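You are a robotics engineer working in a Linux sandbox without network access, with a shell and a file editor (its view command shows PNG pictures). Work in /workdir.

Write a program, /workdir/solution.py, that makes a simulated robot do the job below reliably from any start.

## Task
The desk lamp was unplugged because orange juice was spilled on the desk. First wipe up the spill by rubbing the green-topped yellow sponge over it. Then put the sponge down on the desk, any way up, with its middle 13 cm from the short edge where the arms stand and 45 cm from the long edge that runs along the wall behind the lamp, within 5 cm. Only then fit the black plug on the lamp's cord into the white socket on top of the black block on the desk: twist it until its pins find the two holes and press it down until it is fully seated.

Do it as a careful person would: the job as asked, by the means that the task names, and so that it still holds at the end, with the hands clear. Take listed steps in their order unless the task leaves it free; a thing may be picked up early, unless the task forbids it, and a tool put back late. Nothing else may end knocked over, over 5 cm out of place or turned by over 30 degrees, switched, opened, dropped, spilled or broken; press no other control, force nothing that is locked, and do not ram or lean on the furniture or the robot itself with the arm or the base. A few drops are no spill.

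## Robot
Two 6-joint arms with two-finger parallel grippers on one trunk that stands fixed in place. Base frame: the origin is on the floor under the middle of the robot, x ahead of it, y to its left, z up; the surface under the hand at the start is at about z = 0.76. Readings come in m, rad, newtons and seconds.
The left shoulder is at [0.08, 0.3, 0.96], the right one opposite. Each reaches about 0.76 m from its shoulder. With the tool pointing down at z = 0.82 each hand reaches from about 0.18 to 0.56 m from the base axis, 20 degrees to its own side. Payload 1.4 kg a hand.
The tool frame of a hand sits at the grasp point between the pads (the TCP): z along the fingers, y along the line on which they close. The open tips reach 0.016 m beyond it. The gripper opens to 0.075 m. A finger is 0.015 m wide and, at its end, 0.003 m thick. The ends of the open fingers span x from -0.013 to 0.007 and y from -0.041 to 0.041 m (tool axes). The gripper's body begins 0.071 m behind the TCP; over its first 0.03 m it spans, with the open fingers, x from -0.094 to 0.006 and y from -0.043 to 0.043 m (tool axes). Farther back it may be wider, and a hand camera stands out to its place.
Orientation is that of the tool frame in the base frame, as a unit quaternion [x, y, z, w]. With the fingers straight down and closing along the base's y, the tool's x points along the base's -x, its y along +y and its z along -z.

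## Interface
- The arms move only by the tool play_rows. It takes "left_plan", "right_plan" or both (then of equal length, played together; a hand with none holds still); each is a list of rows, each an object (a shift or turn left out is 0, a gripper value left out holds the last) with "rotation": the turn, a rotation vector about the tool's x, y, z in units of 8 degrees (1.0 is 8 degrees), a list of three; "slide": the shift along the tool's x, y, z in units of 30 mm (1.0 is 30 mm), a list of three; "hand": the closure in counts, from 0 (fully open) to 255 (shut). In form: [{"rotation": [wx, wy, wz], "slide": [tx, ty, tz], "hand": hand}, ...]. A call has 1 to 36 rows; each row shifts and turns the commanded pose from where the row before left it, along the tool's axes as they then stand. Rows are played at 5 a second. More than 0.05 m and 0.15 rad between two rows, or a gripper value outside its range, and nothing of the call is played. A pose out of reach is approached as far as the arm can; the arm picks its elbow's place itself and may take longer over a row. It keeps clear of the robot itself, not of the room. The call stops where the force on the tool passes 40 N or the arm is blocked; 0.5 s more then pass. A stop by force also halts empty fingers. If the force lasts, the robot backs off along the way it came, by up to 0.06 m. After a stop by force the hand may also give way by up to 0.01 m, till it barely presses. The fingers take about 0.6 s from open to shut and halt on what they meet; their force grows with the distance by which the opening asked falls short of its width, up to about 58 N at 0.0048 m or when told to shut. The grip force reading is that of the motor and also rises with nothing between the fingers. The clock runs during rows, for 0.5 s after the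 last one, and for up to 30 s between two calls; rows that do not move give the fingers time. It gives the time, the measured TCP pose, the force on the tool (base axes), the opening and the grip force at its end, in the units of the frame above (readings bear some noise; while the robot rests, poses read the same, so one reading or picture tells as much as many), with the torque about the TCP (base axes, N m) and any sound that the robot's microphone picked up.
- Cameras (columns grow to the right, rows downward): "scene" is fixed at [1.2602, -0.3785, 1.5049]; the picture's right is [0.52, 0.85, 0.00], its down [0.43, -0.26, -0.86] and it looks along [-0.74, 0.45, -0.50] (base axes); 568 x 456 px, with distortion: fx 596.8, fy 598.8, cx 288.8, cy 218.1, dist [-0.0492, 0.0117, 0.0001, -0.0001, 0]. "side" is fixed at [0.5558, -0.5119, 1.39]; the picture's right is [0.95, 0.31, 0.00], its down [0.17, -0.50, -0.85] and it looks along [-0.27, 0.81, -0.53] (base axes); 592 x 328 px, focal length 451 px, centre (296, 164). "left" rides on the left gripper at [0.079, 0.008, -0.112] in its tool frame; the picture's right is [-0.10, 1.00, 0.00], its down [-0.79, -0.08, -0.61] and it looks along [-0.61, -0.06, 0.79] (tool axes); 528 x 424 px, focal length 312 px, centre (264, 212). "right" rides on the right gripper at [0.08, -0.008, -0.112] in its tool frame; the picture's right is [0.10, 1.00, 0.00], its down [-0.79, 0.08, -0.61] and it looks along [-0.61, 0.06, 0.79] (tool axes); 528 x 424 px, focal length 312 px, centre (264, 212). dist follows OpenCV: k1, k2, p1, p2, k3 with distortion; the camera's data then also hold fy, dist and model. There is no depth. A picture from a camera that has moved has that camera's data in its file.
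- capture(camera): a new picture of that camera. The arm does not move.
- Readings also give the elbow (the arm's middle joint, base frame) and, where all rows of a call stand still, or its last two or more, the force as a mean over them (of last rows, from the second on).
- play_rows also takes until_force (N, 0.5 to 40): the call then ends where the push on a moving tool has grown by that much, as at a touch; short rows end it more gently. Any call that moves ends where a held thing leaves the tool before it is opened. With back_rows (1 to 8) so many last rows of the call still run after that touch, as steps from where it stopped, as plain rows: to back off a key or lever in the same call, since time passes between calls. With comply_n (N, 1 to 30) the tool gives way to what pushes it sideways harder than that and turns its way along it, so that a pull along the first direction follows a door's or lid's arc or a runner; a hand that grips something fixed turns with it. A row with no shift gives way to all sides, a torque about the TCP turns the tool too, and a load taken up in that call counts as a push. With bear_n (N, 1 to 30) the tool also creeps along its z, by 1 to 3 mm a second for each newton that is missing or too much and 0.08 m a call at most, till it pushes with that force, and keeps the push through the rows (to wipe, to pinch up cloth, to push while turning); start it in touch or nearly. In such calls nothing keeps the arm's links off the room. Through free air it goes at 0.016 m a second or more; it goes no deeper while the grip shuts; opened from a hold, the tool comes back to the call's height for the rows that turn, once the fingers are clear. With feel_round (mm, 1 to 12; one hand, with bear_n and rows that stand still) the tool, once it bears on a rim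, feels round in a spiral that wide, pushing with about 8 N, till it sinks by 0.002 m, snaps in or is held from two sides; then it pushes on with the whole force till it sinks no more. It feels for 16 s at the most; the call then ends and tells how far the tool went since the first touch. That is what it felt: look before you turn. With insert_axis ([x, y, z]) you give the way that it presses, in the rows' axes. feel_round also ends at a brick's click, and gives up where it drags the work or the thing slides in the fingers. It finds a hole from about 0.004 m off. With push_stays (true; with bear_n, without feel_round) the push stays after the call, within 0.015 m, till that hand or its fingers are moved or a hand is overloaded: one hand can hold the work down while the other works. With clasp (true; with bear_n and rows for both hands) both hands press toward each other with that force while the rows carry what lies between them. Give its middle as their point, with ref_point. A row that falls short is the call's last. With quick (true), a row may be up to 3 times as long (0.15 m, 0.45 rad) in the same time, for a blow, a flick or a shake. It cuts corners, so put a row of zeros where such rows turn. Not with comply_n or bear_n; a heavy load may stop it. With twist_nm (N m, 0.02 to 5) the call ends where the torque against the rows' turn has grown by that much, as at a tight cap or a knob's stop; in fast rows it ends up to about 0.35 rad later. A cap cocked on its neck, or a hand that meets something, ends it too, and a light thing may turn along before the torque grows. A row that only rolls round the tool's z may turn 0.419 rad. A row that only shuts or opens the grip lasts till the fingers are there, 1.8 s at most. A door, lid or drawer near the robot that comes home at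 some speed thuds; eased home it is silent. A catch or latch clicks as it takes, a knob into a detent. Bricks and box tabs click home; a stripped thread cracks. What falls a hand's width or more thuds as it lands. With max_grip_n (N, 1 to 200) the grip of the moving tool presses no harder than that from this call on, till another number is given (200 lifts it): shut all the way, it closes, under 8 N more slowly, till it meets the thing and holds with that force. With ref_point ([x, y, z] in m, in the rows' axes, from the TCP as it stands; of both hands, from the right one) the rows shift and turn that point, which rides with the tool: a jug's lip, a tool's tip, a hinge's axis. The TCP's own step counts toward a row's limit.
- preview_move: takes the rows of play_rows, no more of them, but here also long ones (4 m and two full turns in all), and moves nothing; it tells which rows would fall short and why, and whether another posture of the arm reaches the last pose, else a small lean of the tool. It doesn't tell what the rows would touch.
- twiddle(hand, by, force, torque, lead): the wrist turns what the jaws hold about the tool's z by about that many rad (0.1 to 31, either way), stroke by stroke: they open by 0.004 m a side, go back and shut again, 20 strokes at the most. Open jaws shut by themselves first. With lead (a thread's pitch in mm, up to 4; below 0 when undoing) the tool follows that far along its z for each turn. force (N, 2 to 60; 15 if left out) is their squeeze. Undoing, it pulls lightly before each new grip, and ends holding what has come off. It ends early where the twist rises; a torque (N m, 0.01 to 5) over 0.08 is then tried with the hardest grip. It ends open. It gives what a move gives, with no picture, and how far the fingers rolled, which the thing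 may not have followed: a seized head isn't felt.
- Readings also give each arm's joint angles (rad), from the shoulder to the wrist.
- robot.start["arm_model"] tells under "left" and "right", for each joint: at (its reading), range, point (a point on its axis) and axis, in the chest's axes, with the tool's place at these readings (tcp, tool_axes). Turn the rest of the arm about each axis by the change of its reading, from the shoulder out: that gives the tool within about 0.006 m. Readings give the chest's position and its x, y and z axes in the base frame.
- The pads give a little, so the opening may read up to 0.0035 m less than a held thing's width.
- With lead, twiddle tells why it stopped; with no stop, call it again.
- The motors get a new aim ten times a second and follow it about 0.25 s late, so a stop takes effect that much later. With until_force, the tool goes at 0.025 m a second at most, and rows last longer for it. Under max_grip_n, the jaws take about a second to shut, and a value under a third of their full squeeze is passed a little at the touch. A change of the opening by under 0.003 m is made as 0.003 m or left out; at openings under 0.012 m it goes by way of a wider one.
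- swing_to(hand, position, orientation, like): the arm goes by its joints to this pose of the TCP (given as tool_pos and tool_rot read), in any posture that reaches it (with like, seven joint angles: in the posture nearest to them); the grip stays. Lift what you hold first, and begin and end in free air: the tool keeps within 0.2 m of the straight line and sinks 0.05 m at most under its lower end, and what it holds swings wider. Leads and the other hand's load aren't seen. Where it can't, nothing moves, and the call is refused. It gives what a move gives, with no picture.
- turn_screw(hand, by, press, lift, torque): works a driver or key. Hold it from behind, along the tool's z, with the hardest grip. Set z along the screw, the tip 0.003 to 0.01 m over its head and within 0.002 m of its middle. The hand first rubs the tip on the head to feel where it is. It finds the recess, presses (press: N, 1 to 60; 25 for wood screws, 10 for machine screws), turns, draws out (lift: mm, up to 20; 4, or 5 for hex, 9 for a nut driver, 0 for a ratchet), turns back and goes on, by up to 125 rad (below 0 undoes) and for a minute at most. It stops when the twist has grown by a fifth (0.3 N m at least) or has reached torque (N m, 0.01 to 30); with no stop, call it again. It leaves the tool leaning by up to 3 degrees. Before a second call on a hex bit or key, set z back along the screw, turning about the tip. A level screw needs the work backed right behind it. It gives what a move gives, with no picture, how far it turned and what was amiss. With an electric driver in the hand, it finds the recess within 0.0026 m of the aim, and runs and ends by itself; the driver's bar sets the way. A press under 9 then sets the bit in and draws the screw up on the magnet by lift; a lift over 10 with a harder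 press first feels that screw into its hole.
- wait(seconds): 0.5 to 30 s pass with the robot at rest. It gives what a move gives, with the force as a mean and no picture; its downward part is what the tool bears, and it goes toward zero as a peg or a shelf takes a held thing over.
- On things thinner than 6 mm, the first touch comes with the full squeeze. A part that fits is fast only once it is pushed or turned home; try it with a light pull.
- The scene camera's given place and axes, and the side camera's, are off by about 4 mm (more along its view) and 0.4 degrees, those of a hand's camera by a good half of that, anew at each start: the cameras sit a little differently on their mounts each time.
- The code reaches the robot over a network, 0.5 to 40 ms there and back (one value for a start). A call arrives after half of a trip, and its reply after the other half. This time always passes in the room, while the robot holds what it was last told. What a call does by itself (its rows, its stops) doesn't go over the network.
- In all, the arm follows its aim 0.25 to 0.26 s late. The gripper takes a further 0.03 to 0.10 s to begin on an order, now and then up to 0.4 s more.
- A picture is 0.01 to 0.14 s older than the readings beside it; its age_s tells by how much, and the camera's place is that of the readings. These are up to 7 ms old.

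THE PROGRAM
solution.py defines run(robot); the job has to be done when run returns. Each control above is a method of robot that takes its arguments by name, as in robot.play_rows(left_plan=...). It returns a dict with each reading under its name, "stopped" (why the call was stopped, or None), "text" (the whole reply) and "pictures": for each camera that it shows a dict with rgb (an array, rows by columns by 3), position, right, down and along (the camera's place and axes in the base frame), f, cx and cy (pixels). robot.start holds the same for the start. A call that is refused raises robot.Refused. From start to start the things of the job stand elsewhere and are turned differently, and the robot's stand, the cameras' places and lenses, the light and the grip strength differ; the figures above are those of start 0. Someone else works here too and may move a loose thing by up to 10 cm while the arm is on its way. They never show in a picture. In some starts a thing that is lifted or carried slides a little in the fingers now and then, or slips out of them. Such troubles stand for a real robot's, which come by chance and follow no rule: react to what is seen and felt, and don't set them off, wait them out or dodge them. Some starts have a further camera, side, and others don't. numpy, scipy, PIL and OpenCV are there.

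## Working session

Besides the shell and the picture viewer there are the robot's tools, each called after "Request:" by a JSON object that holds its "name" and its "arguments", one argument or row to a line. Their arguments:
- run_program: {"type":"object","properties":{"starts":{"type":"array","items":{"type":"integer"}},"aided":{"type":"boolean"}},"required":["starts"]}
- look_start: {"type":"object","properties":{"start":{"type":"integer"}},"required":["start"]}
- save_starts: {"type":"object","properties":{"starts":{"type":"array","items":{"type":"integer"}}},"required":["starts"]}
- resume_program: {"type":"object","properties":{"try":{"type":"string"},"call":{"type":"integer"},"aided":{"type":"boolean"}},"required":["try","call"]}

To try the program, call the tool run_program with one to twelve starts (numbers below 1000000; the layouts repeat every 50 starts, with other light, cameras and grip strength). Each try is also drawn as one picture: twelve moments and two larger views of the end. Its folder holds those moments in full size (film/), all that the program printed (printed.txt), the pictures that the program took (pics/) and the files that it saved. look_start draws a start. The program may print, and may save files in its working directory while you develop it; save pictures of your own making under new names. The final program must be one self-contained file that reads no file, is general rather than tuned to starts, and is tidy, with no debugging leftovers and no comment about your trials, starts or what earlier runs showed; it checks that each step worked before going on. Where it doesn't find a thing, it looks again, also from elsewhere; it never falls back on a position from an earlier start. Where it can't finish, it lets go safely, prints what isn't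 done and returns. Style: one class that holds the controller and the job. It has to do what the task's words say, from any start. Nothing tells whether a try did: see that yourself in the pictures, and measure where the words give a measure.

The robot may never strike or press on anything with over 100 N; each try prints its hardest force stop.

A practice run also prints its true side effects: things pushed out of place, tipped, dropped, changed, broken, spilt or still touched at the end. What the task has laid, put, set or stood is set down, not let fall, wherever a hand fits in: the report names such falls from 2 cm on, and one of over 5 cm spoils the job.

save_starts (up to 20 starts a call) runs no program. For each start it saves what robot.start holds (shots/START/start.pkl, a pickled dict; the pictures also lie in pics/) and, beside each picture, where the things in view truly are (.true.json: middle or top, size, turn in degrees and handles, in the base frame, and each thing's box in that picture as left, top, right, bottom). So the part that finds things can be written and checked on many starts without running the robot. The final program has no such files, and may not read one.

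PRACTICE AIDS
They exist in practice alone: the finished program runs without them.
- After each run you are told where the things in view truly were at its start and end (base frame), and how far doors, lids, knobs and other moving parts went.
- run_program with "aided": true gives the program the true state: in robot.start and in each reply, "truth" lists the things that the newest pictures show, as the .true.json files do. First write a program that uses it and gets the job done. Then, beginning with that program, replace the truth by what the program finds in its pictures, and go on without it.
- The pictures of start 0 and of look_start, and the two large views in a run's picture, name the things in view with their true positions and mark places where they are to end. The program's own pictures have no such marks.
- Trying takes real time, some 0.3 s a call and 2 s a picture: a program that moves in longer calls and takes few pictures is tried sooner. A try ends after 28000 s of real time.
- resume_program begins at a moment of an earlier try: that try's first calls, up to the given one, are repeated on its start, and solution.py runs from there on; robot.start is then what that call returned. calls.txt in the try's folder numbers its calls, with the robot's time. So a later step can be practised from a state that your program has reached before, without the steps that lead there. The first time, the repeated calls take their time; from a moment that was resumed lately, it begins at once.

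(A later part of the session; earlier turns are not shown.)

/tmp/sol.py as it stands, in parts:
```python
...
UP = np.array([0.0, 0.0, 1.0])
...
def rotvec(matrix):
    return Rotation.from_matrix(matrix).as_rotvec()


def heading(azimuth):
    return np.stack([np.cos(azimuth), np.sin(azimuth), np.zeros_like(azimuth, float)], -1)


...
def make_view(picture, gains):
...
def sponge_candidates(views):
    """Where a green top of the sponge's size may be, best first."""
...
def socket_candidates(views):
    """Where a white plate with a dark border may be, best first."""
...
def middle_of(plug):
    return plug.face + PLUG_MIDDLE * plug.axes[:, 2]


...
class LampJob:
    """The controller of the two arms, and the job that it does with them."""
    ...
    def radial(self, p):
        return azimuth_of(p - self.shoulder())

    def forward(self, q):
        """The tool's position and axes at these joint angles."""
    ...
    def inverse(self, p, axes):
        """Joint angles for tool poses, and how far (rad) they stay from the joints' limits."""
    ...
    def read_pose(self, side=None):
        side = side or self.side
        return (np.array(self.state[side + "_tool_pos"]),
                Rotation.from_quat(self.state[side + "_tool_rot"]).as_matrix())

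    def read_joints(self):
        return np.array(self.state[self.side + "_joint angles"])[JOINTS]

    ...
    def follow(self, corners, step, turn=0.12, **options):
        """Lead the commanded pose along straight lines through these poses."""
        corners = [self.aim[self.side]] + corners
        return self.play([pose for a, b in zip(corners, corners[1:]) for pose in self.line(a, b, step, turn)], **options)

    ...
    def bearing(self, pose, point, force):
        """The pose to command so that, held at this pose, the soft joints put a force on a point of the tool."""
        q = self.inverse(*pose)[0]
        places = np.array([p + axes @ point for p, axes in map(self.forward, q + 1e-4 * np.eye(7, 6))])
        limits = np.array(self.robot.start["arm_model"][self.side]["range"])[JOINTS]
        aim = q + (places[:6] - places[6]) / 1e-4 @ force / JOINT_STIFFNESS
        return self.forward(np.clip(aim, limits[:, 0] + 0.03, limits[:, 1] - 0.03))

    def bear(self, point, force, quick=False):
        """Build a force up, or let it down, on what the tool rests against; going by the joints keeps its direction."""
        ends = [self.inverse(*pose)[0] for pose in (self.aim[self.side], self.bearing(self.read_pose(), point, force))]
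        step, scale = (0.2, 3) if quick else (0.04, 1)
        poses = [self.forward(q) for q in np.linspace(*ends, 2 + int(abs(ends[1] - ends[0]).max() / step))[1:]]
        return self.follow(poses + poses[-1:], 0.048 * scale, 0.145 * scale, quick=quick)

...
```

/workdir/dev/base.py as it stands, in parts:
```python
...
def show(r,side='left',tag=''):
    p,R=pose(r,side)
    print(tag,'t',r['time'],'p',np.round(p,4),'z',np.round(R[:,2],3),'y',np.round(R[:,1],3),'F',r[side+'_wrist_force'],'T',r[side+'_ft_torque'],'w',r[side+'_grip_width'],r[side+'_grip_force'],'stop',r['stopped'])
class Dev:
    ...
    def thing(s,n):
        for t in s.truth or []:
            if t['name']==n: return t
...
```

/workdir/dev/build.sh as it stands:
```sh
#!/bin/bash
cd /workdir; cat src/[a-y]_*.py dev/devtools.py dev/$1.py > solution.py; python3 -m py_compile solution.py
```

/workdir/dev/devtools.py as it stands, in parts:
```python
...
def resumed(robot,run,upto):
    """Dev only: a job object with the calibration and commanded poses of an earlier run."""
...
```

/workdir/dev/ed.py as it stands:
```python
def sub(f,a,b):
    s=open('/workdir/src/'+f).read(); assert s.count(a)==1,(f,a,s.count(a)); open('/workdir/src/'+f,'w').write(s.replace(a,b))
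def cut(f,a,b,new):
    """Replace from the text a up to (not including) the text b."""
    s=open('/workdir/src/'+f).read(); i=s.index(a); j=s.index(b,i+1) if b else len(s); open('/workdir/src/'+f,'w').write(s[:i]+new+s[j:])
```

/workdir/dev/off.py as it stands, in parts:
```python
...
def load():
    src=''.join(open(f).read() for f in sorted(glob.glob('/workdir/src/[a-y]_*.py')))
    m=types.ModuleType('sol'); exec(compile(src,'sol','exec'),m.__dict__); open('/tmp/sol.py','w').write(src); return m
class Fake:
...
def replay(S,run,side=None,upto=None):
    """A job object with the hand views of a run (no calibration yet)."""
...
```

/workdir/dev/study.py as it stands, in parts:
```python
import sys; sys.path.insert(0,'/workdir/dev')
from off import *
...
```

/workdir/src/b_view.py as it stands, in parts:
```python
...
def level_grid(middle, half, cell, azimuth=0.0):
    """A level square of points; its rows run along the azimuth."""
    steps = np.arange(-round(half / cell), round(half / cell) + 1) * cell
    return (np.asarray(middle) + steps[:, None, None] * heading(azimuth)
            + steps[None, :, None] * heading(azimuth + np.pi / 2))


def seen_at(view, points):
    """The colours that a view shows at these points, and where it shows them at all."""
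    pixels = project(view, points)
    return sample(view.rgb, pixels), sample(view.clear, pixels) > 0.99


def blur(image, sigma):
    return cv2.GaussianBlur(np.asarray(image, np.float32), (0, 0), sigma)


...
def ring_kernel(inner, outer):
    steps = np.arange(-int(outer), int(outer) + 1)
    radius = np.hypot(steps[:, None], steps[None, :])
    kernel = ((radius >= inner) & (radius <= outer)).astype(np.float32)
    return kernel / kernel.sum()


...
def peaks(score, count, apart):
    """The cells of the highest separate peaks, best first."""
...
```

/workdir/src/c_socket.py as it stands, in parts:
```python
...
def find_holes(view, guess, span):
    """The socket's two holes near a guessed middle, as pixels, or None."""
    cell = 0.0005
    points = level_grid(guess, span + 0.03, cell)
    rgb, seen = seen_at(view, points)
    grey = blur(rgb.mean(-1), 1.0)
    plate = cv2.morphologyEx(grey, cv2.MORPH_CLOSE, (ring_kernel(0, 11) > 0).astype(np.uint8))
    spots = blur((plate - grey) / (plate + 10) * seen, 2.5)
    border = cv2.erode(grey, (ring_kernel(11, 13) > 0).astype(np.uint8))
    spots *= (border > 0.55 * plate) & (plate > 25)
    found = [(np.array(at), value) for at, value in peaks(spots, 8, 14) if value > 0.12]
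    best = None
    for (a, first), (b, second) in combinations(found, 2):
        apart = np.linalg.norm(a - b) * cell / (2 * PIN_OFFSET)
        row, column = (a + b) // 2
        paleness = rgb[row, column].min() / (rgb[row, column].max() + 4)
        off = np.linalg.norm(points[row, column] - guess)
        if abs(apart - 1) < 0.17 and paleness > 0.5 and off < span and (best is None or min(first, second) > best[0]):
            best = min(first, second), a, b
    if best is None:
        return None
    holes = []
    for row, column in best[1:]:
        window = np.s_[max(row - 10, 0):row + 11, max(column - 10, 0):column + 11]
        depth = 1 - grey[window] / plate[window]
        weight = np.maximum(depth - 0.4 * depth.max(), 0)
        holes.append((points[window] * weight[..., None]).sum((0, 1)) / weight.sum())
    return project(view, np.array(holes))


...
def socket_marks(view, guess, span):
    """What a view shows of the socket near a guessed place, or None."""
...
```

View /tmp/m.png

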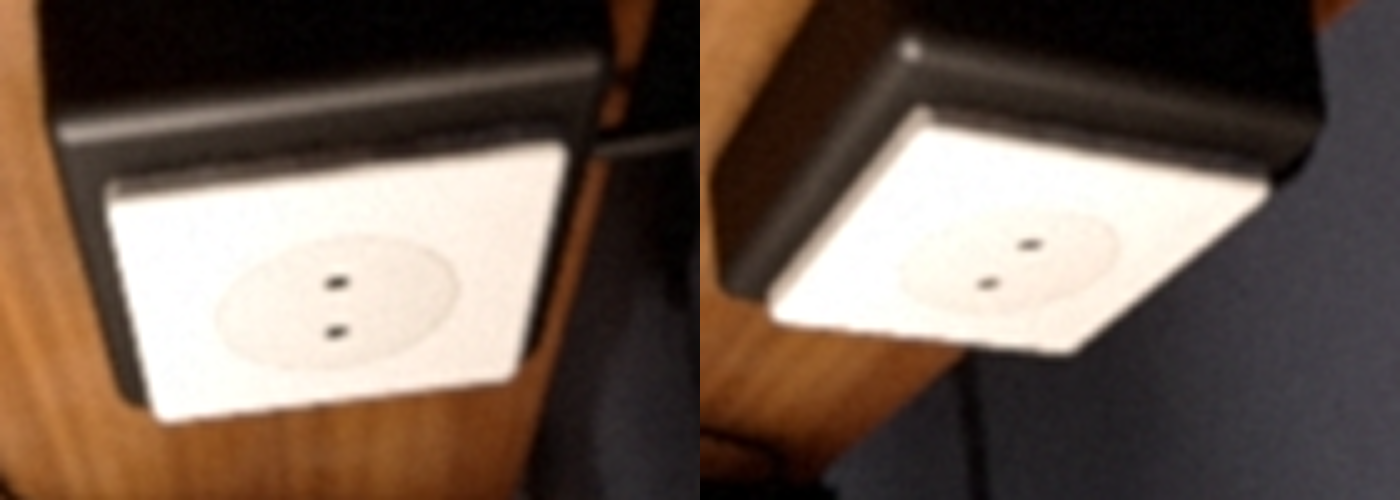

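```bash
cd /workdir && cat > /tmp/t100.py <<'E'
import sys; sys.path.insert(0,'/workdir/dev')
from off import *
S=load(); d=replay(S,'049_start58'); g=np.array([0.778,0.32,0.805])
for view in d.views[:2]:
    cell=0.0005; points = S.level_grid(g, 0.09, cell)
    rgb, seen = S.seen_at(view, points)
    grey = S.blur(rgb.mean(-1), 1.0)
    plate = cv2.morphologyEx(grey, cv2.MORPH_CLOSE, (S.ring_kernel(0, 11) > 0).astype(np.uint8))
    spots = S.blur((plate - grey) / (plate + 10) * seen, 2.5)
    border = cv2.erode(grey, (S.ring_kernel(11, 13) > 0).astype(np.uint8))
    spots *= (border > 0.55 * plate) & (plate > 25)
    for at,v in S.peaks(spots,12,14): print(points[at],'%.2f'%v,plate[at].round())
    print()
E
python3 /tmp/t100.py; grep -n "find_holes\|socket_marks\|mark_socket" src/*.py; sed -n 1,131p src/b_view.py
```

```text
[0.8335 0.2315 0.805 ] 0.49 62.0
[0.7745 0.3315 0.805 ] 0.36 242.0
[0.731 0.299 0.805] 0.35 67.0
[0.737  0.2835 0.805 ] 0.35 96.0
[0.794  0.3315 0.805 ] 0.34 239.0
[0.73   0.3135 0.805 ] 0.34 59.0
[0.7295 0.3265 0.805 ] 0.31 46.0
[0.727 0.367 0.805] 0.29 31.0
[0.7255 0.282  0.805 ] 0.27 96.0
[0.7295 0.3385 0.805 ] 0.26 37.0
[0.727 0.305 0.805] 0.25 66.0
[0.731 0.29  0.805] 0.20 71.0

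[0.722 0.313 0.805] 0.33 43.0
[0.7195 0.3365 0.805 ] 0.33 36.0
[0.7185 0.348  0.805 ] 0.33 34.0
[0.7205 0.3255 0.805 ] 0.31 39.0
[0.7225 0.3035 0.805 ] 0.31 46.0
[0.779  0.2615 0.805 ] 0.30 32.0
[0.724 0.287 0.805] 0.28 54.0
[0.81   0.2785 0.805 ] 0.28 77.0
[0.767 0.326 0.805] 0.26 245.0
[0.7865 0.3265 0.805 ] 0.25 242.0
[0.7235 0.296  0.805 ] 0.25 48.0
[0.7315 0.2755 0.805 ] 0.24 69.0

src/c_socket.py:5:def find_holes(view, guess, span):
src/c_socket.py:101:def socket_marks(view, guess, span):
src/c_socket.py:103:    holes = find_holes(view, guess, span)
src/n_look.py:43:    def mark_socket(self, view, guess, span):
src/n_look.py:44:        view.marks = socket_marks(view, guess, span)
src/n_look.py:89:            if view and self.mark_socket(view, guess, 0.06):
src/n_look.py:99:            if view and self.mark_socket(view, self.socket, 0.03):


# -------------------------------------------------------------------- pictures

def chroma(rgb):
    """The logarithms of red and of blue over green."""
    return np.log((rgb[..., ::2] + 3) / (rgb[..., 1:2] + 3))


def white_balance(picture):
    """Gains that take a camera's colour cast out, judged by the wood that it shows."""
    pixels = np.asarray(picture["rgb"], np.float32)[::3, ::3].reshape(-1, 3)
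    tints = chroma(pixels[(pixels[:, 1] > 60) & (pixels.max(1) < 245)])
    if len(tints) < 200:
        return np.ones(3, np.float32)
    warm = np.argsort(tints[:, 0] - tints[:, 1])[int(0.6 * len(tints)):int(0.9 * len(tints))]
    cast = np.clip(np.median(tints[warm], 0) - WOOD_CHROMA, -0.35, 0.35)
    red, blue = cast - np.clip(cast, -0.04, 0.04)
    return np.exp([-red, 0.0, -blue]).astype(np.float32)


def make_view(picture, gains):
    rgb = np.asarray(picture["rgb"], np.float32) * gains
    axes = Rotation.from_matrix(np.c_[picture["right"], picture["down"], picture["along"]]).as_matrix()
    return Record(rgb=rgb, p=np.array(picture["position"], float), axes=axes,
                  focal=np.array([picture["f"], picture.get("fy", picture["f"])]),
                  centre=np.array([picture["cx"], picture["cy"]]) - 0.5,
                  lens=picture.get("dist", (0.0, 0.0)), clear=np.ones(rgb.shape[:2], np.float32))


def project(view, points):
    local = (np.asarray(points) - view.p) @ view.axes
    flat = local[..., :2] / np.maximum(local[..., 2:], 1e-3)
    square = np.minimum((flat * flat).sum(-1, keepdims=True), 1.0)
    return flat * (1 + square * (view.lens[0] + square * view.lens[1])) * view.focal + view.centre


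def ray(view, pixels):
    flat = (np.asarray(pixels, float) - view.centre) / view.focal
    return unit(np.concatenate([flat, np.ones_like(flat[..., :1])], -1)) @ view.axes.T


def on_plane(view, pixels, z):
    way = ray(view, pixels)
    return view.p + way * (z - view.p[2]) / np.minimum(way[..., 2:], -1e-3)


def sample(image, pixels):
    """The image's values at these places; zero outside it."""
    flat = np.clip(pixels, -1e4, 1e4).astype(np.float32).reshape(-1, 2)
    padded = np.vstack([flat, np.zeros((512 - len(flat) % 512, 2), np.float32)]).reshape(-1, 512, 2)
    values = cv2.remap(image, padded, None, cv2.INTER_LINEAR)
    return values.reshape((-1,) + image.shape[2:])[:len(flat)].reshape(pixels.shape[:-1] + image.shape[2:])


def level_grid(middle, half, cell, azimuth=0.0):
    """A level square of points; its rows run along the azimuth."""
    steps = np.arange(-round(half / cell), round(half / cell) + 1) * cell
    return (np.asarray(middle) + steps[:, None, None] * heading(azimuth)
            + steps[None, :, None] * heading(azimuth + np.pi / 2))


def seen_at(view, points):
    """The colours that a view shows at these points, and where it shows them at all."""
    pixels = project(view, points)
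    return sample(view.rgb, pixels), sample(view.clear, pixels) > 0.99


def blur(image, sigma):
    return cv2.GaussianBlur(np.asarray(image, np.float32), (0, 0), sigma)


def ramp(x, low, high):
    return np.clip((x - low) / (high - low), 0.0, 1.0).astype(np.float32)


def ring_kernel(inner, outer):
    steps = np.arange(-int(outer), int(outer) + 1)
    radius = np.hypot(steps[:, None], steps[None, :])
    kernel = ((radius >= inner) & (radius <= outer)).astype(np.float32)
    return kernel / kernel.sum()


def mean_within(total, weight, inner, outer, prior):
    """Weighted means over a ring round each cell; they tend to a prior where little was seen."""
    kernel = ring_kernel(inner, outer)
    return (cv2.filter2D(total, -1, kernel) + 0.15 * prior) / (cv2.filter2D(weight, -1, kernel) + 0.15)


def peaks(score, count, apart):
    """The cells of the highest separate peaks, best first."""
    score, found = score.astype(np.float32), []
    for _ in range(count):
        cell = np.unravel_index(score.argmax(), score.shape)
        found.append((cell, float(score[cell])))
        cv2.circle(score, (int(cell[1]), int(cell[0])), apart, -9.0, -1)
    return found


def greenness(rgb):
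    return ramp((rgb[..., 1] + 4) / (np.maximum(rgb[..., 0], rgb[..., 2]) + 6), 1.02, 1.14)


def yellowness(rgb):
    return ramp((rgb[..., 1] + 3) / (rgb[..., 0] + 6), 0.7, 0.78) * ramp((rgb[..., 1] + 3) / (rgb[..., 2] + 6), 1.7, 2.1)


def whiteness(rgb):
    return ramp(rgb.min(-1) / (rgb.max(-1) + 4), 0.62, 0.75) * ramp(rgb.mean(-1), 90, 150)


def gather(views, points, measure):
    """The sum of a measure of colour over the views, and how many of them show each point."""
    total, weight = np.zeros((2,) + points.shape[:-1], np.float32)
    for view in views:
        rgb, seen = seen_at(view, points)
        total += measure(rgb) * seen
        weight += seen
    return total, weight


def sponge_candidates(views):
    """Where a green top of the sponge's size may be, best first."""
    cell = 0.004
    points = level_grid([0.55, 0.0, DESK_Z + SPONGE_SIZE[2]], 0.6, cell)
    green, weight = gather(views, points, greenness)
    yellow, _ = gather(views, points, yellowness)
    score = (mean_within(green, weight, 0, 0.03 / cell, 0) - mean_within(green, weight, 0.055 / cell, 0.075 / cell, 0.3)
             + np.minimum(3 * mean_within(yellow, weight, 0.025 / cell, 0.06 / cell, 0), 0.3))
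    return [(points[at], value) for at, value in peaks(score, 3, 15)]
```

```bash
cd /workdir && cat > /tmp/t101.py <<'E'
import sys; sys.path.insert(0,'/workdir/dev')
from off import *
from ed import *
old=load()
sub('c_socket.py','spots = blur((plate - grey) / (plate + 10) * seen, 2.5)','spots = blur(2 * (plate - grey) / (plate + np.percentile(plate, 95) + 20) * seen, 2.5)')
S=load(); n=0; ok=[0,0]
for f in sorted(glob.glob('/workdir/runs/04[0-9]_*/log.pkl')):
    start,log,cal=pickle.load(open(f,'rb')); run=f.split('/')[-2]
    if 'pictures' not in start or 'scene' not in start['pictures']: continue
    d=S.LampJob(Fake(start)); V=list(d.first_views.values()); sp=S.sponge_candidates(V)[0][0]
    g=sorted((p for p,_ in S.socket_candidates(V)),key=lambda p:np.linalg.norm(p-sp)>0.45)[0]
    caps=[(k['camera'],r) for nm,k,r in log if nm=='capture'][:5]
    for i,(c,r) in enumerate(caps):
        v=S.make_view(r['pictures'][c],d.gains[c])
        a,b=[m.socket_marks(v,g,0.06) for m in (old,S)]; n+=1; ok[0]+=a is not None; ok[1]+=b is not None
        if (a is None)!=(b is None) or a and abs(a.holes.mean(0)-b.holes.mean(0)).max()>1 or b is None and i==0: print(run,i,a is not None,b is not None)
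print(n,ok)
E
python3 /tmp/t101.py
```

```text
045_start7 1 False True
045_start8 3 False True
046_start7 1 False True
046_start8 3 False True
047_start8 3 False True
049_start58 0 False True
049_start58 1 False True
049_start7 1 False True
049_start8 3 False True
380 [334, 343]
```

```bash
cd /workdir && python3 dev/rep.py 049 57 | sed -n 9,200p | cut -c1-150
```

```text
 96 juice 0.0 cm2 
105 plug [731.8 -304.0 777.3] tilt 2 pins 75 match 0.82 sure 0.41 n3 ([0.724, -0.306, 0.789], -112.0, 3)
105 take True 63 merit 0.79/c0.0
118 took p [724.4 -298.9 811.3] az -45 lean 66 F [-3.4, -0.3, 1.3] w 0.0242 ([0.724, -0.308, 0.79], -112.0, 2)
124 inspect [-0.5 -0.5 -0.2] [9.1 -4.2 -1.2] 0.66
125 attitude 0.99 tilt 0
125 attitude 0.99 tilt 0
131 sight off [-0.2 0.5 12.3] slip 0 track 0 p [783.1 -175.4 868.2] az 16 lean 72 F [-1.0, -0.3, 1.2] w 0.0242 ([0.788, -0.177, 0.848], -51.0, 7)
138 sight off [1.4 1.2 -3.8] slip 0 track 0 p [784.5 -175.2 852.0] az 16 lean 72 F [1.7, -0.3, 2.2] w 0.0242 ([0.787, -0.176, 0.833], -49.0, 5)
146 sight off [-4.9 -2.7 -0.7] slip 1 track 0 p [784.8 -175.2 854.3] az 15 lean 72 F [11.5, 1.6, 0.8] w 0.0242 ([0.787, -0.177, 0.835], -50.0, 10)
154 sight off [-3.6 -1.8 -13.4] slip 0 track 0 p [779.1 -177.5 840.8] az 20 lean 81 F [-3.6, -0.5, 2.6] w 0.0246 ([0.784, -0.177, 0.824], -45.0, 2)
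155 press 12 [1.3, 1.3, 10.6]
156 press 14 [2.8, 0.1, 13.8]
157 ! stopped in row 3 (right hand): the arm was blocked (hand on something []
157 press 28 [39.7, 5.7, -4.9]
158 press 12 [13.5, 2.0, 9.3]
159 press 15 [2.3, 1.8, 13.8]
160 ! stopped in row 3 (right hand): the arm was blocked (hand on something []
160 press 28 [9.5, 1.0, 3.2]
161 press 12 [14.8, 2.9, 9.4]
162 press 14 [10.0, 2.4, 12.7]
163 ! stopped in row 3 (right hand): the force on the tool passed its limit []
163 press 28 [17.4, 3.4, -3.1]
177 gap 2.1 match 0.54 p [712.0 -165.8 879.2] az 0 lean 60 F [0.1, -0.2, 2.9] w 0.0748 ([0.784, -0.177, 0.82], -45.0, 1)
177 take True 70 merit 1.00/c0.0
193 took p [785.7 -174.5 839.0] az 5 lean 72 F [-2.3, 0.0, 2.9] w 0.0249 ([0.785, -0.176, 0.82], -45.0, 1)
196 press 13 [8.4, 1.6, 10.7]
197 press 16 [3.8, 0.1, 13.1]
198 ! stopped in row 3 (right hand): the arm was blocked; the commanded pose []
198 press 28 [19.1, 5.7, 3.3]
199 press 12 [27.2, 5.1, 6.4]
200 press 15 [34.0, 6.5, 8.1]
214 gap 0.3 match 0.65 p [710.8 -166.0 877.8] az 0 lean 59 F [0.2, -0.6, 2.3] w 0.0749 ([0.784, -0.177, 0.82], -45.0, 2)
214 take True 70 merit 0.97/c0.0
233 took p [785.3 -176.0 839.7] az 5 lean 69 F [2.0, 0.7, 2.0] w 0.0248 ([0.785, -0.177, 0.82], -45.0, 1)
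236 press 13 [5.8, 1.9, 12.1]
237 press 16 [7.6, 1.6, 14.3]
238 ! stopped in row 3 (right hand): the arm was blocked; the commanded pose []
238 press 28 [3.5, 0.4, 3.6]
239 press 12 [25.0, 5.0, 5.7]
240 ! stopped in row 3 (right hand): the force on the tool passed its limit []
240 press 15 [17.6, 3.3, -5.5]
254 gap 1.9 match 0.55 p [712.6 -165.3 884.0] az 0 lean 61 F [-0.4, -0.4, 2.4] w 0.0748 ([0.785, -0.177, 0.82], -45.0, 1)
254 take True 72 merit 1.00/c0.0
270 took p [782.8 -175.7 838.9] az 5 lean 73 F [-6.6, -0.1, 3.3] w 0.0246 ([0.785, -0.177, 0.82], -45.0, 1)
273 press 12 [1.7, 0.2, 11.3]
274 press 15 [5.8, 0.1, 12.6]
275 ! stopped in row 3 (right hand): the arm was blocked; the commanded pose []
275 press 28 [26.5, 4.7, -0.1]
276 press 12 [26.2, 4.8, 6.4]
277 press 14 [32.8, 5.8, 9.0]
291 gap 0.5 match 0.58 p [711.3 -165.1 876.8] az 0 lean 59 F [-1.4, -0.6, 2.3] w 0.075 ([0.784, -0.177, 0.819], -45.0, 1)
291 take True 72 merit 1.00/c0.0
304 took p [786.5 -175.2 838.0] az 5 lean 73 F [-0.9, 0.8, 1.4] w 0.0249 ([0.785, -0.177, 0.819], -45.0, 1)
307 press 12 [3.6, 0.3, 11.1]
308 press 16 [5.3, 0.6, 13.3]
309 ! stopped in row 3 (right hand): the arm was blocked; the commanded pose []
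309 press 28 [13.9, 2.0, 0.2]
310 press 12 [29.0, 5.2, 6.8]
311 ! stopped in row 3 (right hand): the force on the tool passed its limit []
311 press 15 [10.1, 1.1, 0.2]
325 gap 0.4 match 0.55 p [711.7 -167.3 876.7] az 0 lean 60 F [-0.3, -0.5, 2.7] w 0.0749 ([0.784, -0.177, 0.819], -45.0, 1)
325 take True 72 merit 1.00/c0.0
340 took p [784.5 -174.8 838.2] az 6 lean 73 F [-8.8, -1.1, 1.2] w 0.0248 ([0.785, -0.177, 0.819], -45.0, 1)
343 press 12 [-1.4, 0.2, 12.9]
344 press 16 [3.4, 0.6, 14.8]
345 ! stopped in row 3 (right hand): the arm was blocked; the commanded pose []
345 press 28 [13.3, 2.0, 2.2]
346 press 12 [21.1, 2.7, 8.5]
347 press 15 [28.0, 4.3, 9.7]
361 gap 0.4 match 0.57 p [711.3 -167.8 880.7] az 0 lean 60 F [0.4, -0.1, 2.3] w 0.0746 ([0.785, -0.177, 0.818], -45.0, 1)
361 take True 72 merit 1.00/c0.0
381 took p [786.0 -175.8 841.6] az 5 lean 74 F [-4.9, -0.1, 2.4] w 0.0239 ([0.785, -0.177, 0.818], -45.0, 1)
384 press 12 [9.2, 1.1, 10.0]
385 press 15 [5.7, 1.3, 12.5]
386 ! stopped in row 3 (right hand): the arm was blocked; the commanded pose []
386 press 28 [9.1, 1.3, 0.2]
387 press 11 [21.7, 4.5, 7.9]
388 press 14 [26.3, 5.3, 9.7]
389 ! stopped in row 3 (right hand): the force on the tool passed its limit []
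389 press 28 [20.9, 4.1, -0.3]
403 gap 1.2 match 0.62 p [711.0 -168.1 876.3] az 0 lean 59 F [0.2, -0.3, 2.9] w 0.075 ([0.785, -0.177, 0.818], -45.0, 1)
```

```bash
cd /workdir && cat dev/e19.py; python3 - <<'E'
import pickle
s,log,cal=pickle.load(open('runs/049_start57/log.pkl','rb'))
n=0
for i,(nm,k,r) in enumerate(log):
    n+=nm!='note'
    if 190<i+1<201: print(i+1,n,nm,{a:(len(b) if 'plan' in a else '') for a,b in k.items()},r.get('time'),r.get('stopped'))
E
sed -n 185,198p runs/049_start57/calls.txt | cut -c1-200; ls dev
```

```text
def run(robot):
    d=resumed(robot,RUN,CALL)
    hold=Record(**[n for n in d.notes if 'hold' in n][-1]['hold']); pt=middle_of(hold); d.shut=True
    def st(tag):
        d.show(tag+' t%.1f'%d.state['time'])
    st('begin')
    out=heading(d.radial(d.socket)); side=np.cross(UP,out)
    way=-UP+BIAS*out
    for f in (28,34,40,44,44):
        d.bear(pt,15*way); st('15')
        d.bear(pt,19*way); st('19')
        if 'snap' in d.state['text']: break
        d.bear(pt,f*way,1+(f>34),quick=True); st('%d'%f)
        if 'snap' in d.state['text']: break
    d.bear(pt,-2*UP); st('end')
191 187 play_rows {'right_plan': 5} 265.1 None
192 188 capture {'camera': ''} None None
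193 189 play_rows {'right_plan': 2, 'max_grip_n': ''} 266.3 None
194 189 note {'hold': ''} 266.3 None
195 190 play_rows {'right_plan': 20} 270.9 None
196 191 play_rows {'right_plan': 2, 'quick': ''} 271.9 None
197 192 play_rows {'right_plan': 3, 'quick': ''} 273.0 None
198 193 play_rows {'right_plan': 3, 'quick': ''} 274.7 stopped in row 3 (right hand): the arm was blocked; the commanded pose is now the measured one
199 194 play_rows {'right_plan': 8, 'quick': ''} 276.8 None
200 195 play_rows {'right_plan': 3, 'quick': ''} 277.9 None
185 262.1 s play_rows
186 263.6 s play_rows
187 265.1 s play_rows
188 265.1 s capture
189 266.3 s play_rows
190 270.9 s play_rows
191 271.9 s play_rows
192 273.0 s play_rows
193 274.7 s play_rows
194 276.8 s play_rows
195 277.9 s play_rows
196 280.2 s play_rows
197 281.6 s play_rows
198 282.9 s play_rows
base.py
build.sh
devtools.py
e1.py
e10.py
e11.py
e12.py
e13.py
e14.py
e15.py
e16.py
e17.py
e18.py
e19.py
e2.py
e3.py
e4.py
e5.py
e6.py
e7.py
e8.py
e9.py
ed.py
full.py
kin.py
last.sh
mont.py
moved.py
off.py
rep.py
sheet.py
spill.py
study.py
vis0.py
x.py
```

```bash
cd /workdir && cat > dev/e20.py <<'E'
def run(robot):
    d=resumed(robot,'049_start57',190)
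    hold=Record(**[n for n in d.notes if 'hold' in n][-1]['hold']); pt=middle_of(hold); d.shut=True
    def st(tag):
        t=d.thing('lamp plug'); d.show(tag+' t%.1f z%.1f'%(d.state['time'],(t['centre'][2]+sum(t['foot_top_z']))/3*1000-815.5))
    st('begin')
    out=heading(d.radial(d.socket)); way=-UP+0.15*out
    d.bear(pt,13*way); d.bear(pt,16*way); st('16')
    for i in range(3):
        d.state=d.robot.wait(seconds=30); st('wait')
    def pulse(f,n):
        here=d.aim[d.side]; ends=[d.inverse(*pose)[0] for pose in (here,d.bearing(d.read_pose(),pt,f*way))]
        poses=[d.forward(q) for q in np.linspace(*ends,2+int(abs(ends[1]-ends[0]).max()/0.2))[1:]]
        d.follow(poses+poses[-1:]*n+poses[-2::-1]+[here],0.144,0.435,quick=True); st('pulse %d %d'%(f,n))
    for f,n in ((28,0),(28,1),(28,2),(32,0),(32,1),(36,0),(36,1)):
        pulse(f,n)
        if d.snapped or d.state['stopped']: break
    d.bear(pt,-2*UP); st('end')
E
bash dev/build.sh e20
```

```text
(no output)
```

Request:
{"name": "resume_program", "arguments": {
  "try": "049_start57",
  "call": 190,
  "aided": true
}}

```text
start 57: the program ran to its end; ended at 369 s after 8 calls; force stops 1, the hardest at 53 N; side effects: lamp plug is still touched; picture: runs/050_start57/film.png
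truly, at the start (base frame, m): sponge middle [0.547, -0.115, 0.776]; desk middle [0.817, -1.001, 0.38], turned -45.0 degrees; lamp plug middle [0.724, -0.306, 0.789], turned -112.0 degrees; desk socket middle [0.785, -0.177, 0.794], turned -45.0 degrees; coin middle [0.315, -0.506, 0.761], turned 105.0 degrees; coin middle [0.371, -0.499, 0.761], turned 5.0 degrees; magnifying glass middle [0.205, -0.502, 0.769], turned -33.0 degrees; coin middle [0.417, -0.523, 0.761], turned 55.0 degrees; coin middle [0.368, -0.552, 0.761], turned -45.0 degrees; note checker middle [0.636, -0.467, 0.804], turned -45.0 degrees
truly, at the end (base frame, m): sponge middle [0.369, -0.303, 0.776]; desk middle [0.817, -1.001, 0.38], turned -45.0 degrees; lamp plug middle [0.784, -0.177, 0.819], turned -45.0 degrees; desk socket middle [0.785, -0.177, 0.794], turned -45.0 degrees; lamp cord middle [0.853, -0.288, 0.802]; eraser middle [0.767, -0.364, 0.766], turned -20.0 degrees; note checker middle [0.636, -0.467, 0.804], turned -45.0 degrees; desk lamp switch middle [0.989, -0.396, 0.785], turned to 12.0 degrees (shut -12.0, open 12.0); socket block cord middle [0.846, -0.116, 0.538]; note checker switch middle [0.697, -0.505, 0.851], turned to -12.0 degrees (shut -12.0, open 12.0)
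truly, parts that move: note checker switch turns from -12 (shut) to 12 (open) degrees: -12 at the start, -12 to -12 on the way, -12 at the end; desk lamp switch turns from -12 (shut) to 12 (open) degrees: 12 at the start, 12 to 12 on the way, 12 at the end
```

```bash
cd /workdir && cat $(ls -d runs/* | tail -1)/trace.txt | tr -s ' ' | cut -c1-170
```

```text
 0 begin t270.9 z4.5 p [ 781.7 -172.7 831.8] az 6 lean 71 F [5.1, 1.2, 10.8] w 0.0249 ([0.785, -0.177, 0.82], -45.0, 1)
 2 16 t273.0 z4.2 p [ 778.8 -171.6 826.9] az 6 lean 72 F [6.0, 0.9, 14.1] w 0.0249 ([0.784, -0.177, 0.82], -45.0, 2)
 3 wait t303.5 z3.8 p [ 778.9 -171.7 826.8] az 6 lean 72 F [5.9, 0.3, 14.1] w 0.0249 ([0.784, -0.177, 0.819], -45.0, 2)
 4 wait t334.1 z3.5 p [ 778.7 -171.7 826.7] az 6 lean 72 F [5.1, -0.3, 14.8] w 0.0249 ([0.784, -0.177, 0.819], -45.0, 2)
 5 wait t364.6 z3.5 p [ 778.7 -171.7 826.6] az 6 lean 72 F [6.1, 0.1, 13.8] w 0.0249 ([0.784, -0.177, 0.819], -45.0, 2)
 6 pulse 28 0 t365.9 z3.5 p [ 779.9 -171.5 828.4] az 6 lean 73 F [0.7, 0.1, 14.3] w 0.0249 ([0.784, -0.177, 0.819], -45.0, 2)
 7 ! stopped in row 5 (right hand): the arm was blocked; the commanded pose []
 7 pulse 28 1 t367.5 z3.5 p [ 783.4 -175.4 837.2] az 6 lean 79 F [25.4, 4.8, 0.3] w 0.0249 ([0.784, -0.177, 0.819], -45.0, 2)
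 8 end t368.6 z3.5 p [ 782.3 -173.3 836.7] az 6 lean 79 F [18.3, 2.7, 0.4] w 0.0249 ([0.784, -0.177, 0.819], -45.0, 2)
```

```bash
cd /workdir && cat > dev/e20.py <<'E'
def run(robot):
    d=resumed(robot,'049_start57',190)
    hold=Record(**[n for n in d.notes if 'hold' in n][-1]['hold']); pt=middle_of(hold); d.shut=True
    def st(tag):
        t=d.thing('lamp plug'); d.show(tag+' z%.1f q%s'%((t['centre'][2]+sum(t['foot_top_z']))/3*1000-815.5,np.degrees(d.read_joints()[1:4])))
    st('begin')
    out=heading(d.radial(d.socket)); way=-UP+0.5*out
    for f in (13,16,18,20,22,24,26,28):
        d.bear(pt,f*way); a,r=d.aim[d.side],d.read_pose(); st('%d lead %.0f %.2f'%(f,1000*np.linalg.norm(a[0]-r[0]),np.linalg.norm(rotvec(a[1]@r[1].T))))
        if d.snapped or d.state['stopped']: break
    for f in (28,34):
        if d.snapped: break
        d.bear(pt,13*way); d.bear(pt,16*way); st('16')
        d.bear(pt,f*way,quick=True); st('q%d'%f)
    d.bear(pt,-2*UP); st('end')
E
bash dev/build.sh e20
```

```text
(no output)
```

Request:
{"name": "resume_program", "arguments": {
  "try": "049_start57",
  "call": 190,
  "aided": true
}}

```text
start 57: the program ran to its end; ended at 288 s after 12 calls; force stops 1, the hardest at 63 N; side effects: lamp plug is still touched; picture: runs/051_start57/film.png
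truly, at the start (base frame, m): sponge middle [0.547, -0.115, 0.776]; desk middle [0.817, -1.001, 0.38], turned -45.0 degrees; lamp plug middle [0.724, -0.306, 0.789], turned -112.0 degrees; desk socket middle [0.785, -0.177, 0.794], turned -45.0 degrees; coin middle [0.315, -0.506, 0.761], turned 105.0 degrees; coin middle [0.371, -0.499, 0.761], turned 5.0 degrees; magnifying glass middle [0.205, -0.502, 0.769], turned -33.0 degrees; coin middle [0.417, -0.523, 0.761], turned 55.0 degrees; coin middle [0.368, -0.552, 0.761], turned -45.0 degrees; note checker middle [0.636, -0.467, 0.804], turned -45.0 degrees
truly, at the end (base frame, m): sponge middle [0.369, -0.303, 0.776]; desk middle [0.817, -1.001, 0.38], turned -45.0 degrees; lamp plug middle [0.784, -0.177, 0.819], turned -45.0 degrees; desk socket middle [0.785, -0.177, 0.794], turned -45.0 degrees; lamp cord middle [0.853, -0.288, 0.802]; eraser middle [0.767, -0.364, 0.766], turned -20.0 degrees; note checker middle [0.636, -0.467, 0.804], turned -45.0 degrees; desk lamp switch middle [0.989, -0.396, 0.785], turned to 12.0 degrees (shut -12.0, open 12.0); socket block cord middle [0.846, -0.116, 0.538]; note checker switch middle [0.697, -0.505, 0.851], turned to -12.0 degrees (shut -12.0, open 12.0)
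truly, parts that move: desk lamp switch turns from -12 (shut) to 12 (open) degrees: 12 at the start, 12 to 12 on the way, 12 at the end; note checker switch turns from -12 (shut) to 12 (open) degrees: -12 at the start, -12 to -12 on the way, -12 at the end
```

```bash
cd /workdir && cat $(ls -d runs/* | tail -1)/trace.txt | tr -s ' ' | cut -c1-170
```

```text
 0 begin z4.5 q[76.8 42.8 -9.5] p [ 781.7 -172.7 831.8] az 6 lean 71 F [5.1, 1.2, 10.8] w 0.0249 ([0.785, -0.177, 0.82], -45.0, 1)
 1 13 lead 144 0.36 z4.2 q[ 76.4 44.6 -11.9] p [ 781.4 -171.7 831.6] az 6 lean 72 F [-3.6, 0.0, 11.7] w 0.0249 ([0.784, -0.177, 0.82], -45.0, 2)
 2 16 lead 176 0.45 z3.8 q[ 76.1 46.6 -14.4] p [ 780.7 -171.8 829.9] az 6 lean 73 F [-3.9, -0.9, 15.0] w 0.0249 ([0.784, -0.177, 0.819], -45.0, 2)
 3 18 lead 199 0.51 z3.8 q[ 75.8 48.1 -16.5] p [ 779.8 -171.4 828.0] az 6 lean 74 F [0.4, -0.1, 16.2] w 0.0249 ([0.784, -0.177, 0.819], -45.0, 2)
 4 20 lead 221 0.56 z3.8 q[ 75.7 49.4 -18.0] p [ 778.5 -172.0 825.7] az 6 lean 74 F [1.2, -0.3, 19.1] w 0.0249 ([0.784, -0.177, 0.819], -45.0, 2)
 5 ! stopped in row 2 (right hand): the arm was blocked; the commanded pose []
 5 22 lead 0 0.00 z3.8 q[ 74.9 53.2 -26.6] p [ 782.9 -175.0 839.4] az 6 lean 80 F [29.2, 5.1, -1.0] w 0.0248 ([0.784, -0.177, 0.819], -45.0, 2)
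 7 16 z3.8 q[ 75.1 53.9 -25.7] p [ 778.3 -172.5 827.9] az 6 lean 78 F [16.3, 3.6, 11.2] w 0.0248 ([0.784, -0.177, 0.819], -45.0, 2)
 8 ! stopped in row 3 (right hand): the arm was blocked (hand on something []
 8 q28 z3.8 q[ 74.9 53.2 -26.6] p [ 782.8 -174.4 838.8] az 6 lean 80 F [29.0, 3.5, 0.0] w 0.0248 ([0.784, -0.177, 0.819], -45.0, 2)
 10 16 z3.8 q[ 75.0 53.9 -25.7] p [ 778.3 -172.3 827.8] az 6 lean 78 F [19.9, 4.7, 10.6] w 0.0248 ([0.784, -0.177, 0.819], -45.0, 2)
 11 ! stopped in row 3 (right hand): the force on the tool passed its limit []
 11 q34 z3.8 q[ 74.9 53.2 -26.7] p [ 783.0 -175.9 839.6] az 6 lean 80 F [23.5, 3.4, -0.7] w 0.0248 ([0.784, -0.177, 0.819], -45.0, 2)
 12 end z3.8 q[ 75.0 53.2 -26.5] p [ 782.5 -174.8 837.6] az 6 lean 80 F [10.8, 2.6, 0.7] w 0.0248 ([0.784, -0.177, 0.819], -45.0, 2)
```

```bash
cd /workdir && cat > dev/e20.py <<'E'
def run(robot):
    d=resumed(robot,'049_start57',190)
    hold=Record(**[n for n in d.notes if 'hold' in n][-1]['hold']); pt=middle_of(hold); d.shut=True
    def st(tag):
        t=d.thing('lamp plug'); d.show(tag+' z%.1f t%.1f'%((t['centre'][2]+sum(t['foot_top_z']))/3*1000-815.5,d.state['time']))
    st('begin')
    out=heading(d.radial(d.socket)); way=-UP+0.3*out
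    for f in (28,31,34,34,37,37,40,40,43):
        d.bear(pt,14*way); pose=d.read_pose()
        d.follow([d.bearing(pose,pt,g*way) for g in ((f+14)/2,f,(f+14)/2,14)],0.148,0.44,quick=True); st('%d rows %d'%(f,len(d.robot.log[-1][1]['right_plan'])))
        if d.snapped or d.state['stopped']: break
    d.bear(pt,-2*UP); st('end')
E
bash dev/build.sh e20
```

```text
(no output)
```

Request:
{"name": "resume_program", "arguments": {
  "try": "049_start57",
  "call": 190,
  "aided": true
}}

```text
start 57: the program ran to its end; ended at 279 s after 7 calls; force stops 1, the hardest at 60 N; side effects: lamp plug is still touched; picture: runs/052_start57/film.png
truly, at the start (base frame, m): sponge middle [0.547, -0.115, 0.776]; desk middle [0.817, -1.001, 0.38], turned -45.0 degrees; lamp plug middle [0.724, -0.306, 0.789], turned -112.0 degrees; desk socket middle [0.785, -0.177, 0.794], turned -45.0 degrees; coin middle [0.315, -0.506, 0.761], turned 105.0 degrees; coin middle [0.371, -0.499, 0.761], turned 5.0 degrees; magnifying glass middle [0.205, -0.502, 0.769], turned -33.0 degrees; coin middle [0.417, -0.523, 0.761], turned 55.0 degrees; coin middle [0.368, -0.552, 0.761], turned -45.0 degrees; note checker middle [0.636, -0.467, 0.804], turned -45.0 degrees
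truly, at the end (base frame, m): sponge middle [0.369, -0.303, 0.776]; desk middle [0.817, -1.001, 0.38], turned -45.0 degrees; lamp plug middle [0.784, -0.177, 0.819], turned -45.0 degrees; desk socket middle [0.785, -0.177, 0.794], turned -45.0 degrees; lamp cord middle [0.853, -0.288, 0.802]; eraser middle [0.767, -0.364, 0.766], turned -20.0 degrees; note checker middle [0.636, -0.467, 0.804], turned -45.0 degrees; desk lamp switch middle [0.989, -0.396, 0.785], turned to 12.0 degrees (shut -12.0, open 12.0); socket block cord middle [0.846, -0.116, 0.538]; note checker switch middle [0.697, -0.505, 0.851], turned to -12.0 degrees (shut -12.0, open 12.0)
truly, parts that move: desk lamp switch turns from -12 (shut) to 12 (open) degrees: 12 at the start, 12 to 12 on the way, 12 at the end; note checker switch turns from -12 (shut) to 12 (open) degrees: -12 at the start, -12 to -12 on the way, -12 at the end
```

```bash
cd /workdir && cat $(ls -d runs/* | tail -1)/trace.txt | tr -s ' ' | cut -c1-170
```

```text
 0 begin z4.5 t270.9 p [ 781.7 -172.7 831.8] az 6 lean 71 F [5.1, 1.2, 10.8] w 0.0249 ([0.785, -0.177, 0.82], -45.0, 1)
 2 28 rows 4 z4.2 t273.2 p [ 780.3 -171.6 830.0] az 6 lean 74 F [1.8, 0.3, 11.1] w 0.0249 ([0.784, -0.177, 0.82], -45.0, 2)
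 4 31 rows 4 z3.8 t275.9 p [ 780.5 -172.9 830.0] az 6 lean 77 F [8.4, 1.4, 9.4] w 0.0249 ([0.784, -0.177, 0.819], -45.0, 2)
 6 ! stopped in row 2 (right hand): the force on the tool passed its limit []
 6 34 rows 4 z3.8 t277.9 p [ 781.9 -172.2 836.6] az 6 lean 79 F [15.6, 2.7, 0.9] w 0.0249 ([0.784, -0.177, 0.819], -45.0, 2)
 7 end z3.8 t279.1 p [ 782.3 -172.2 836.7] az 6 lean 79 F [10.1, 2.2, 0.2] w 0.0249 ([0.784, -0.177, 0.819], -45.0, 2)
```

```bash
cd /workdir && cat > dev/e20.py <<'E'
def run(robot):
    d=resumed(robot,'049_start57',190)
    hold=Record(**[n for n in d.notes if 'hold' in n][-1]['hold']); pt=middle_of(hold); d.shut=True
    def st(tag):
        t=d.thing('lamp plug'); d.show(tag+' z%.1f t%.1f'%((t['centre'][2]+sum(t['foot_top_z']))/3*1000-815.5,d.state['time']))
    st('begin')
    out=heading(d.radial(d.socket)); way=-UP+0.3*out
    for f,e in ((14,0.02),(28,0.02),(28,0.035),(28,0.05),(31,0.05),(31,0.035),(34,0.035)):
        pe=pt+e*out@d.read_pose()[1]
        d.bear(pt,14*way); pose=d.read_pose()
        d.follow([d.bearing(pose,pe if g>14 else pt,g*way) for g in ((f+14)/2,f,(f+14)/2,14)],0.148,0.44,quick=True); st('%d e%.3f rows %d'%(f,e,len(d.robot.log[-1][1]['right_plan'])))
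        if d.snapped or d.state['stopped']: break
    d.bear(pt,-2*UP); st('end')
E
bash dev/build.sh e20
```

```text
(no output)
```

Request:
{"name": "resume_program", "arguments": {
  "try": "049_start57",
  "call": 190,
  "aided": true
}}

```text
start 57: the program ran to its end; ended at 284 s after 11 calls; force stops 1, the hardest at 68 N; side effects: lamp plug is still touched; picture: runs/053_start57/film.png
truly, at the start (base frame, m): sponge middle [0.547, -0.115, 0.776]; desk middle [0.817, -1.001, 0.38], turned -45.0 degrees; lamp plug middle [0.724, -0.306, 0.789], turned -112.0 degrees; desk socket middle [0.785, -0.177, 0.794], turned -45.0 degrees; coin middle [0.315, -0.506, 0.761], turned 105.0 degrees; coin middle [0.371, -0.499, 0.761], turned 5.0 degrees; magnifying glass middle [0.205, -0.502, 0.769], turned -33.0 degrees; coin middle [0.417, -0.523, 0.761], turned 55.0 degrees; coin middle [0.368, -0.552, 0.761], turned -45.0 degrees; note checker middle [0.636, -0.467, 0.804], turned -45.0 degrees
truly, at the end (base frame, m): sponge middle [0.369, -0.303, 0.776]; desk middle [0.817, -1.001, 0.38], turned -45.0 degrees; lamp plug middle [0.784, -0.177, 0.819], turned -45.0 degrees; desk socket middle [0.785, -0.177, 0.794], turned -45.0 degrees; lamp cord middle [0.853, -0.288, 0.802]; eraser middle [0.767, -0.364, 0.766], turned -20.0 degrees; note checker middle [0.636, -0.467, 0.804], turned -45.0 degrees; desk lamp switch middle [0.989, -0.396, 0.785], turned to 12.0 degrees (shut -12.0, open 12.0); socket block cord middle [0.846, -0.116, 0.538]; note checker switch middle [0.697, -0.505, 0.851], turned to -12.0 degrees (shut -12.0, open 12.0)
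truly, parts that move: desk lamp switch turns from -12 (shut) to 12 (open) degrees: 12 at the start, 12 to 12 on the way, 12 at the end; note checker switch turns from -12 (shut) to 12 (open) degrees: -12 at the start, -12 to -12 on the way, -12 at the end
```

```bash
cd /workdir && cat $(ls -d runs/* | tail -1)/trace.txt | tr -s ' ' | cut -c1-170
```

```text
 0 begin z4.5 t270.9 p [ 781.7 -172.7 831.8] az 6 lean 71 F [5.1, 1.2, 10.8] w 0.0249 ([0.785, -0.177, 0.82], -45.0, 1)
 2 14 e0.020 rows 4 z4.2 t273.2 p [ 780.5 -171.1 830.6] az 6 lean 73 F [4.4, 0.6, 12.2] w 0.0249 ([0.784, -0.177, 0.82], -45.0, 2)
 4 28 e0.020 rows 4 z3.8 t275.5 p [ 780.5 -172.7 830.1] az 6 lean 75 F [-0.1, -0.1, 10.5] w 0.0249 ([0.784, -0.177, 0.819], -45.0, 2)
 6 28 e0.035 rows 4 z3.8 t277.9 p [ 780.8 -173.2 829.4] az 6 lean 78 F [-1.1, 0.4, 12.1] w 0.0249 ([0.784, -0.177, 0.819], -45.0, 2)
 8 28 e0.050 rows 4 z3.8 t280.4 p [ 778.5 -173.5 827.1] az 6 lean 78 F [20.4, 3.6, 10.2] w 0.0249 ([0.784, -0.177, 0.819], -45.0, 2)
 10 ! stopped in row 2 (right hand): the force on the tool passed its limit []
 10 31 e0.050 rows 4 z3.8 t282.4 p [ 783.8 -176.0 838.7] az 6 lean 80 F [23.2, 3.3, 0.0] w 0.0249 ([0.784, -0.177, 0.819], -45.0, 2)
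 11 end z3.8 t283.6 p [ 782.4 -174.3 837.5] az 6 lean 79 F [28.3, 4.7, 0.6] w 0.0249 ([0.784, -0.177, 0.819], -45.0, 2)
```

```bash
cd /workdir && cat > dev/e20.py <<'E'
def run(robot):
    d=resumed(robot,'049_start57',190)
    hold=Record(**[n for n in d.notes if 'hold' in n][-1]['hold']); pt=middle_of(hold); d.shut=True
    def st(tag):
        t=d.thing('lamp plug'); d.show(tag+' z%.1f t%.1f'%((t['centre'][2]+sum(t['foot_top_z']))/3*1000-815.5,d.state['time']))
    st('begin')
    out=heading(d.radial(d.socket)); way=-UP+0.15*out
    def aim(pose,g,e):
        q=d.inverse(*d.bearing(pose,pt,g*way))[0]; q[2]-=e/80; return d.forward(q)
    for f,e in ((14,1.0),(28,1.5),(28,2.5),(31,2.5),(31,3.5),(34,3.5),(34,2.5)):
        d.bear(pt,14*way); pose=d.read_pose()
        d.follow([aim(pose,g,e*(k<3)) for k,g in enumerate(((f+14)/2,f,(f+14)/2,14))],0.148,0.44,quick=True); st('%d e%.3f rows %d'%(f,e,len(d.robot.log[-1][1]['right_plan'])))
        if d.snapped or d.state['stopped']: break
    d.bear(pt,-2*UP); st('end')
E
bash dev/build.sh e20
```

```text
(no output)
```

Request:
{"name": "resume_program", "arguments": {
  "try": "049_start57",
  "call": 190,
  "aided": true
}}

```text
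start 57: the program ran to its end; ended at 290 s after 15 calls; force stops 0; side effects: lamp plug is still touched; picture: runs/054_start57/film.png
truly, at the start (base frame, m): sponge middle [0.547, -0.115, 0.776]; desk middle [0.817, -1.001, 0.38], turned -45.0 degrees; lamp plug middle [0.724, -0.306, 0.789], turned -112.0 degrees; desk socket middle [0.785, -0.177, 0.794], turned -45.0 degrees; coin middle [0.315, -0.506, 0.761], turned 105.0 degrees; coin middle [0.371, -0.499, 0.761], turned 5.0 degrees; magnifying glass middle [0.205, -0.502, 0.769], turned -33.0 degrees; coin middle [0.417, -0.523, 0.761], turned 55.0 degrees; coin middle [0.368, -0.552, 0.761], turned -45.0 degrees; note checker middle [0.636, -0.467, 0.804], turned -45.0 degrees
truly, at the end (base frame, m): sponge middle [0.369, -0.303, 0.776]; desk middle [0.817, -1.001, 0.38], turned -45.0 degrees; lamp plug middle [0.784, -0.177, 0.819], turned -45.0 degrees; desk socket middle [0.785, -0.177, 0.794], turned -45.0 degrees; lamp cord middle [0.853, -0.288, 0.802]; eraser middle [0.767, -0.364, 0.766], turned -20.0 degrees; note checker middle [0.636, -0.467, 0.804], turned -45.0 degrees; desk lamp switch middle [0.989, -0.396, 0.785], turned to 12.0 degrees (shut -12.0, open 12.0); socket block cord middle [0.846, -0.116, 0.538]; note checker switch middle [0.697, -0.505, 0.851], turned to -12.0 degrees (shut -12.0, open 12.0)
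truly, parts that move: desk lamp switch turns from -12 (shut) to 12 (open) degrees: 12 at the start, 12 to 12 on the way, 12 at the end; note checker switch turns from -12 (shut) to 12 (open) degrees: -12 at the start, -12 to -12 on the way, -12 at the end
```

```bash
cd /workdir && cat $(ls -d runs/* | tail -1)/trace.txt | tr -s ' ' | cut -c1-170
```

```text
 0 begin z4.5 t270.9 p [ 781.7 -172.7 831.8] az 6 lean 71 F [5.1, 1.2, 10.8] w 0.0249 ([0.785, -0.177, 0.82], -45.0, 1)
 2 14 e1.000 rows 4 z3.8 t273.4 p [ 780.2 -171.2 830.3] az 6 lean 73 F [7.7, 0.9, 11.6] w 0.0249 ([0.784, -0.177, 0.819], -45.0, 2)
 4 28 e1.500 rows 4 z3.8 t275.9 p [ 780.0 -171.7 829.2] az 6 lean 75 F [-1.4, -0.6, 12.5] w 0.0249 ([0.784, -0.177, 0.819], -45.0, 2)
 6 28 e2.500 rows 4 z3.8 t278.3 p [ 779.8 -171.9 829.2] az 6 lean 77 F [5.5, 1.2, 11.5] w 0.0249 ([0.784, -0.177, 0.819], -45.0, 2)
 8 31 e2.500 rows 4 z3.8 t280.7 p [ 778.4 -172.6 826.6] az 6 lean 78 F [11.2, 1.6, 10.1] w 0.0249 ([0.784, -0.177, 0.819], -45.0, 2)
 10 31 e3.500 rows 4 z3.8 t282.9 p [ 778.3 -172.2 826.7] az 6 lean 78 F [23.9, 3.8, 11.3] w 0.0249 ([0.784, -0.177, 0.819], -45.0, 2)
 12 34 e3.500 rows 4 z3.8 t285.2 p [ 778.1 -172.7 826.3] az 6 lean 78 F [19.0, 2.8, 13.1] w 0.0249 ([0.784, -0.177, 0.819], -45.0, 2)
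 14 34 e2.500 rows 4 z3.8 t287.4 p [ 778.4 -172.6 826.8] az 6 lean 78 F [14.5, 2.5, 8.3] w 0.0249 ([0.784, -0.177, 0.819], -45.0, 2)
 15 end z3.8 t289.6 p [ 782.2 -172.4 837.0] az 6 lean 79 F [19.3, 3.1, 0.5] w 0.0249 ([0.784, -0.177, 0.819], -45.0, 2)
```

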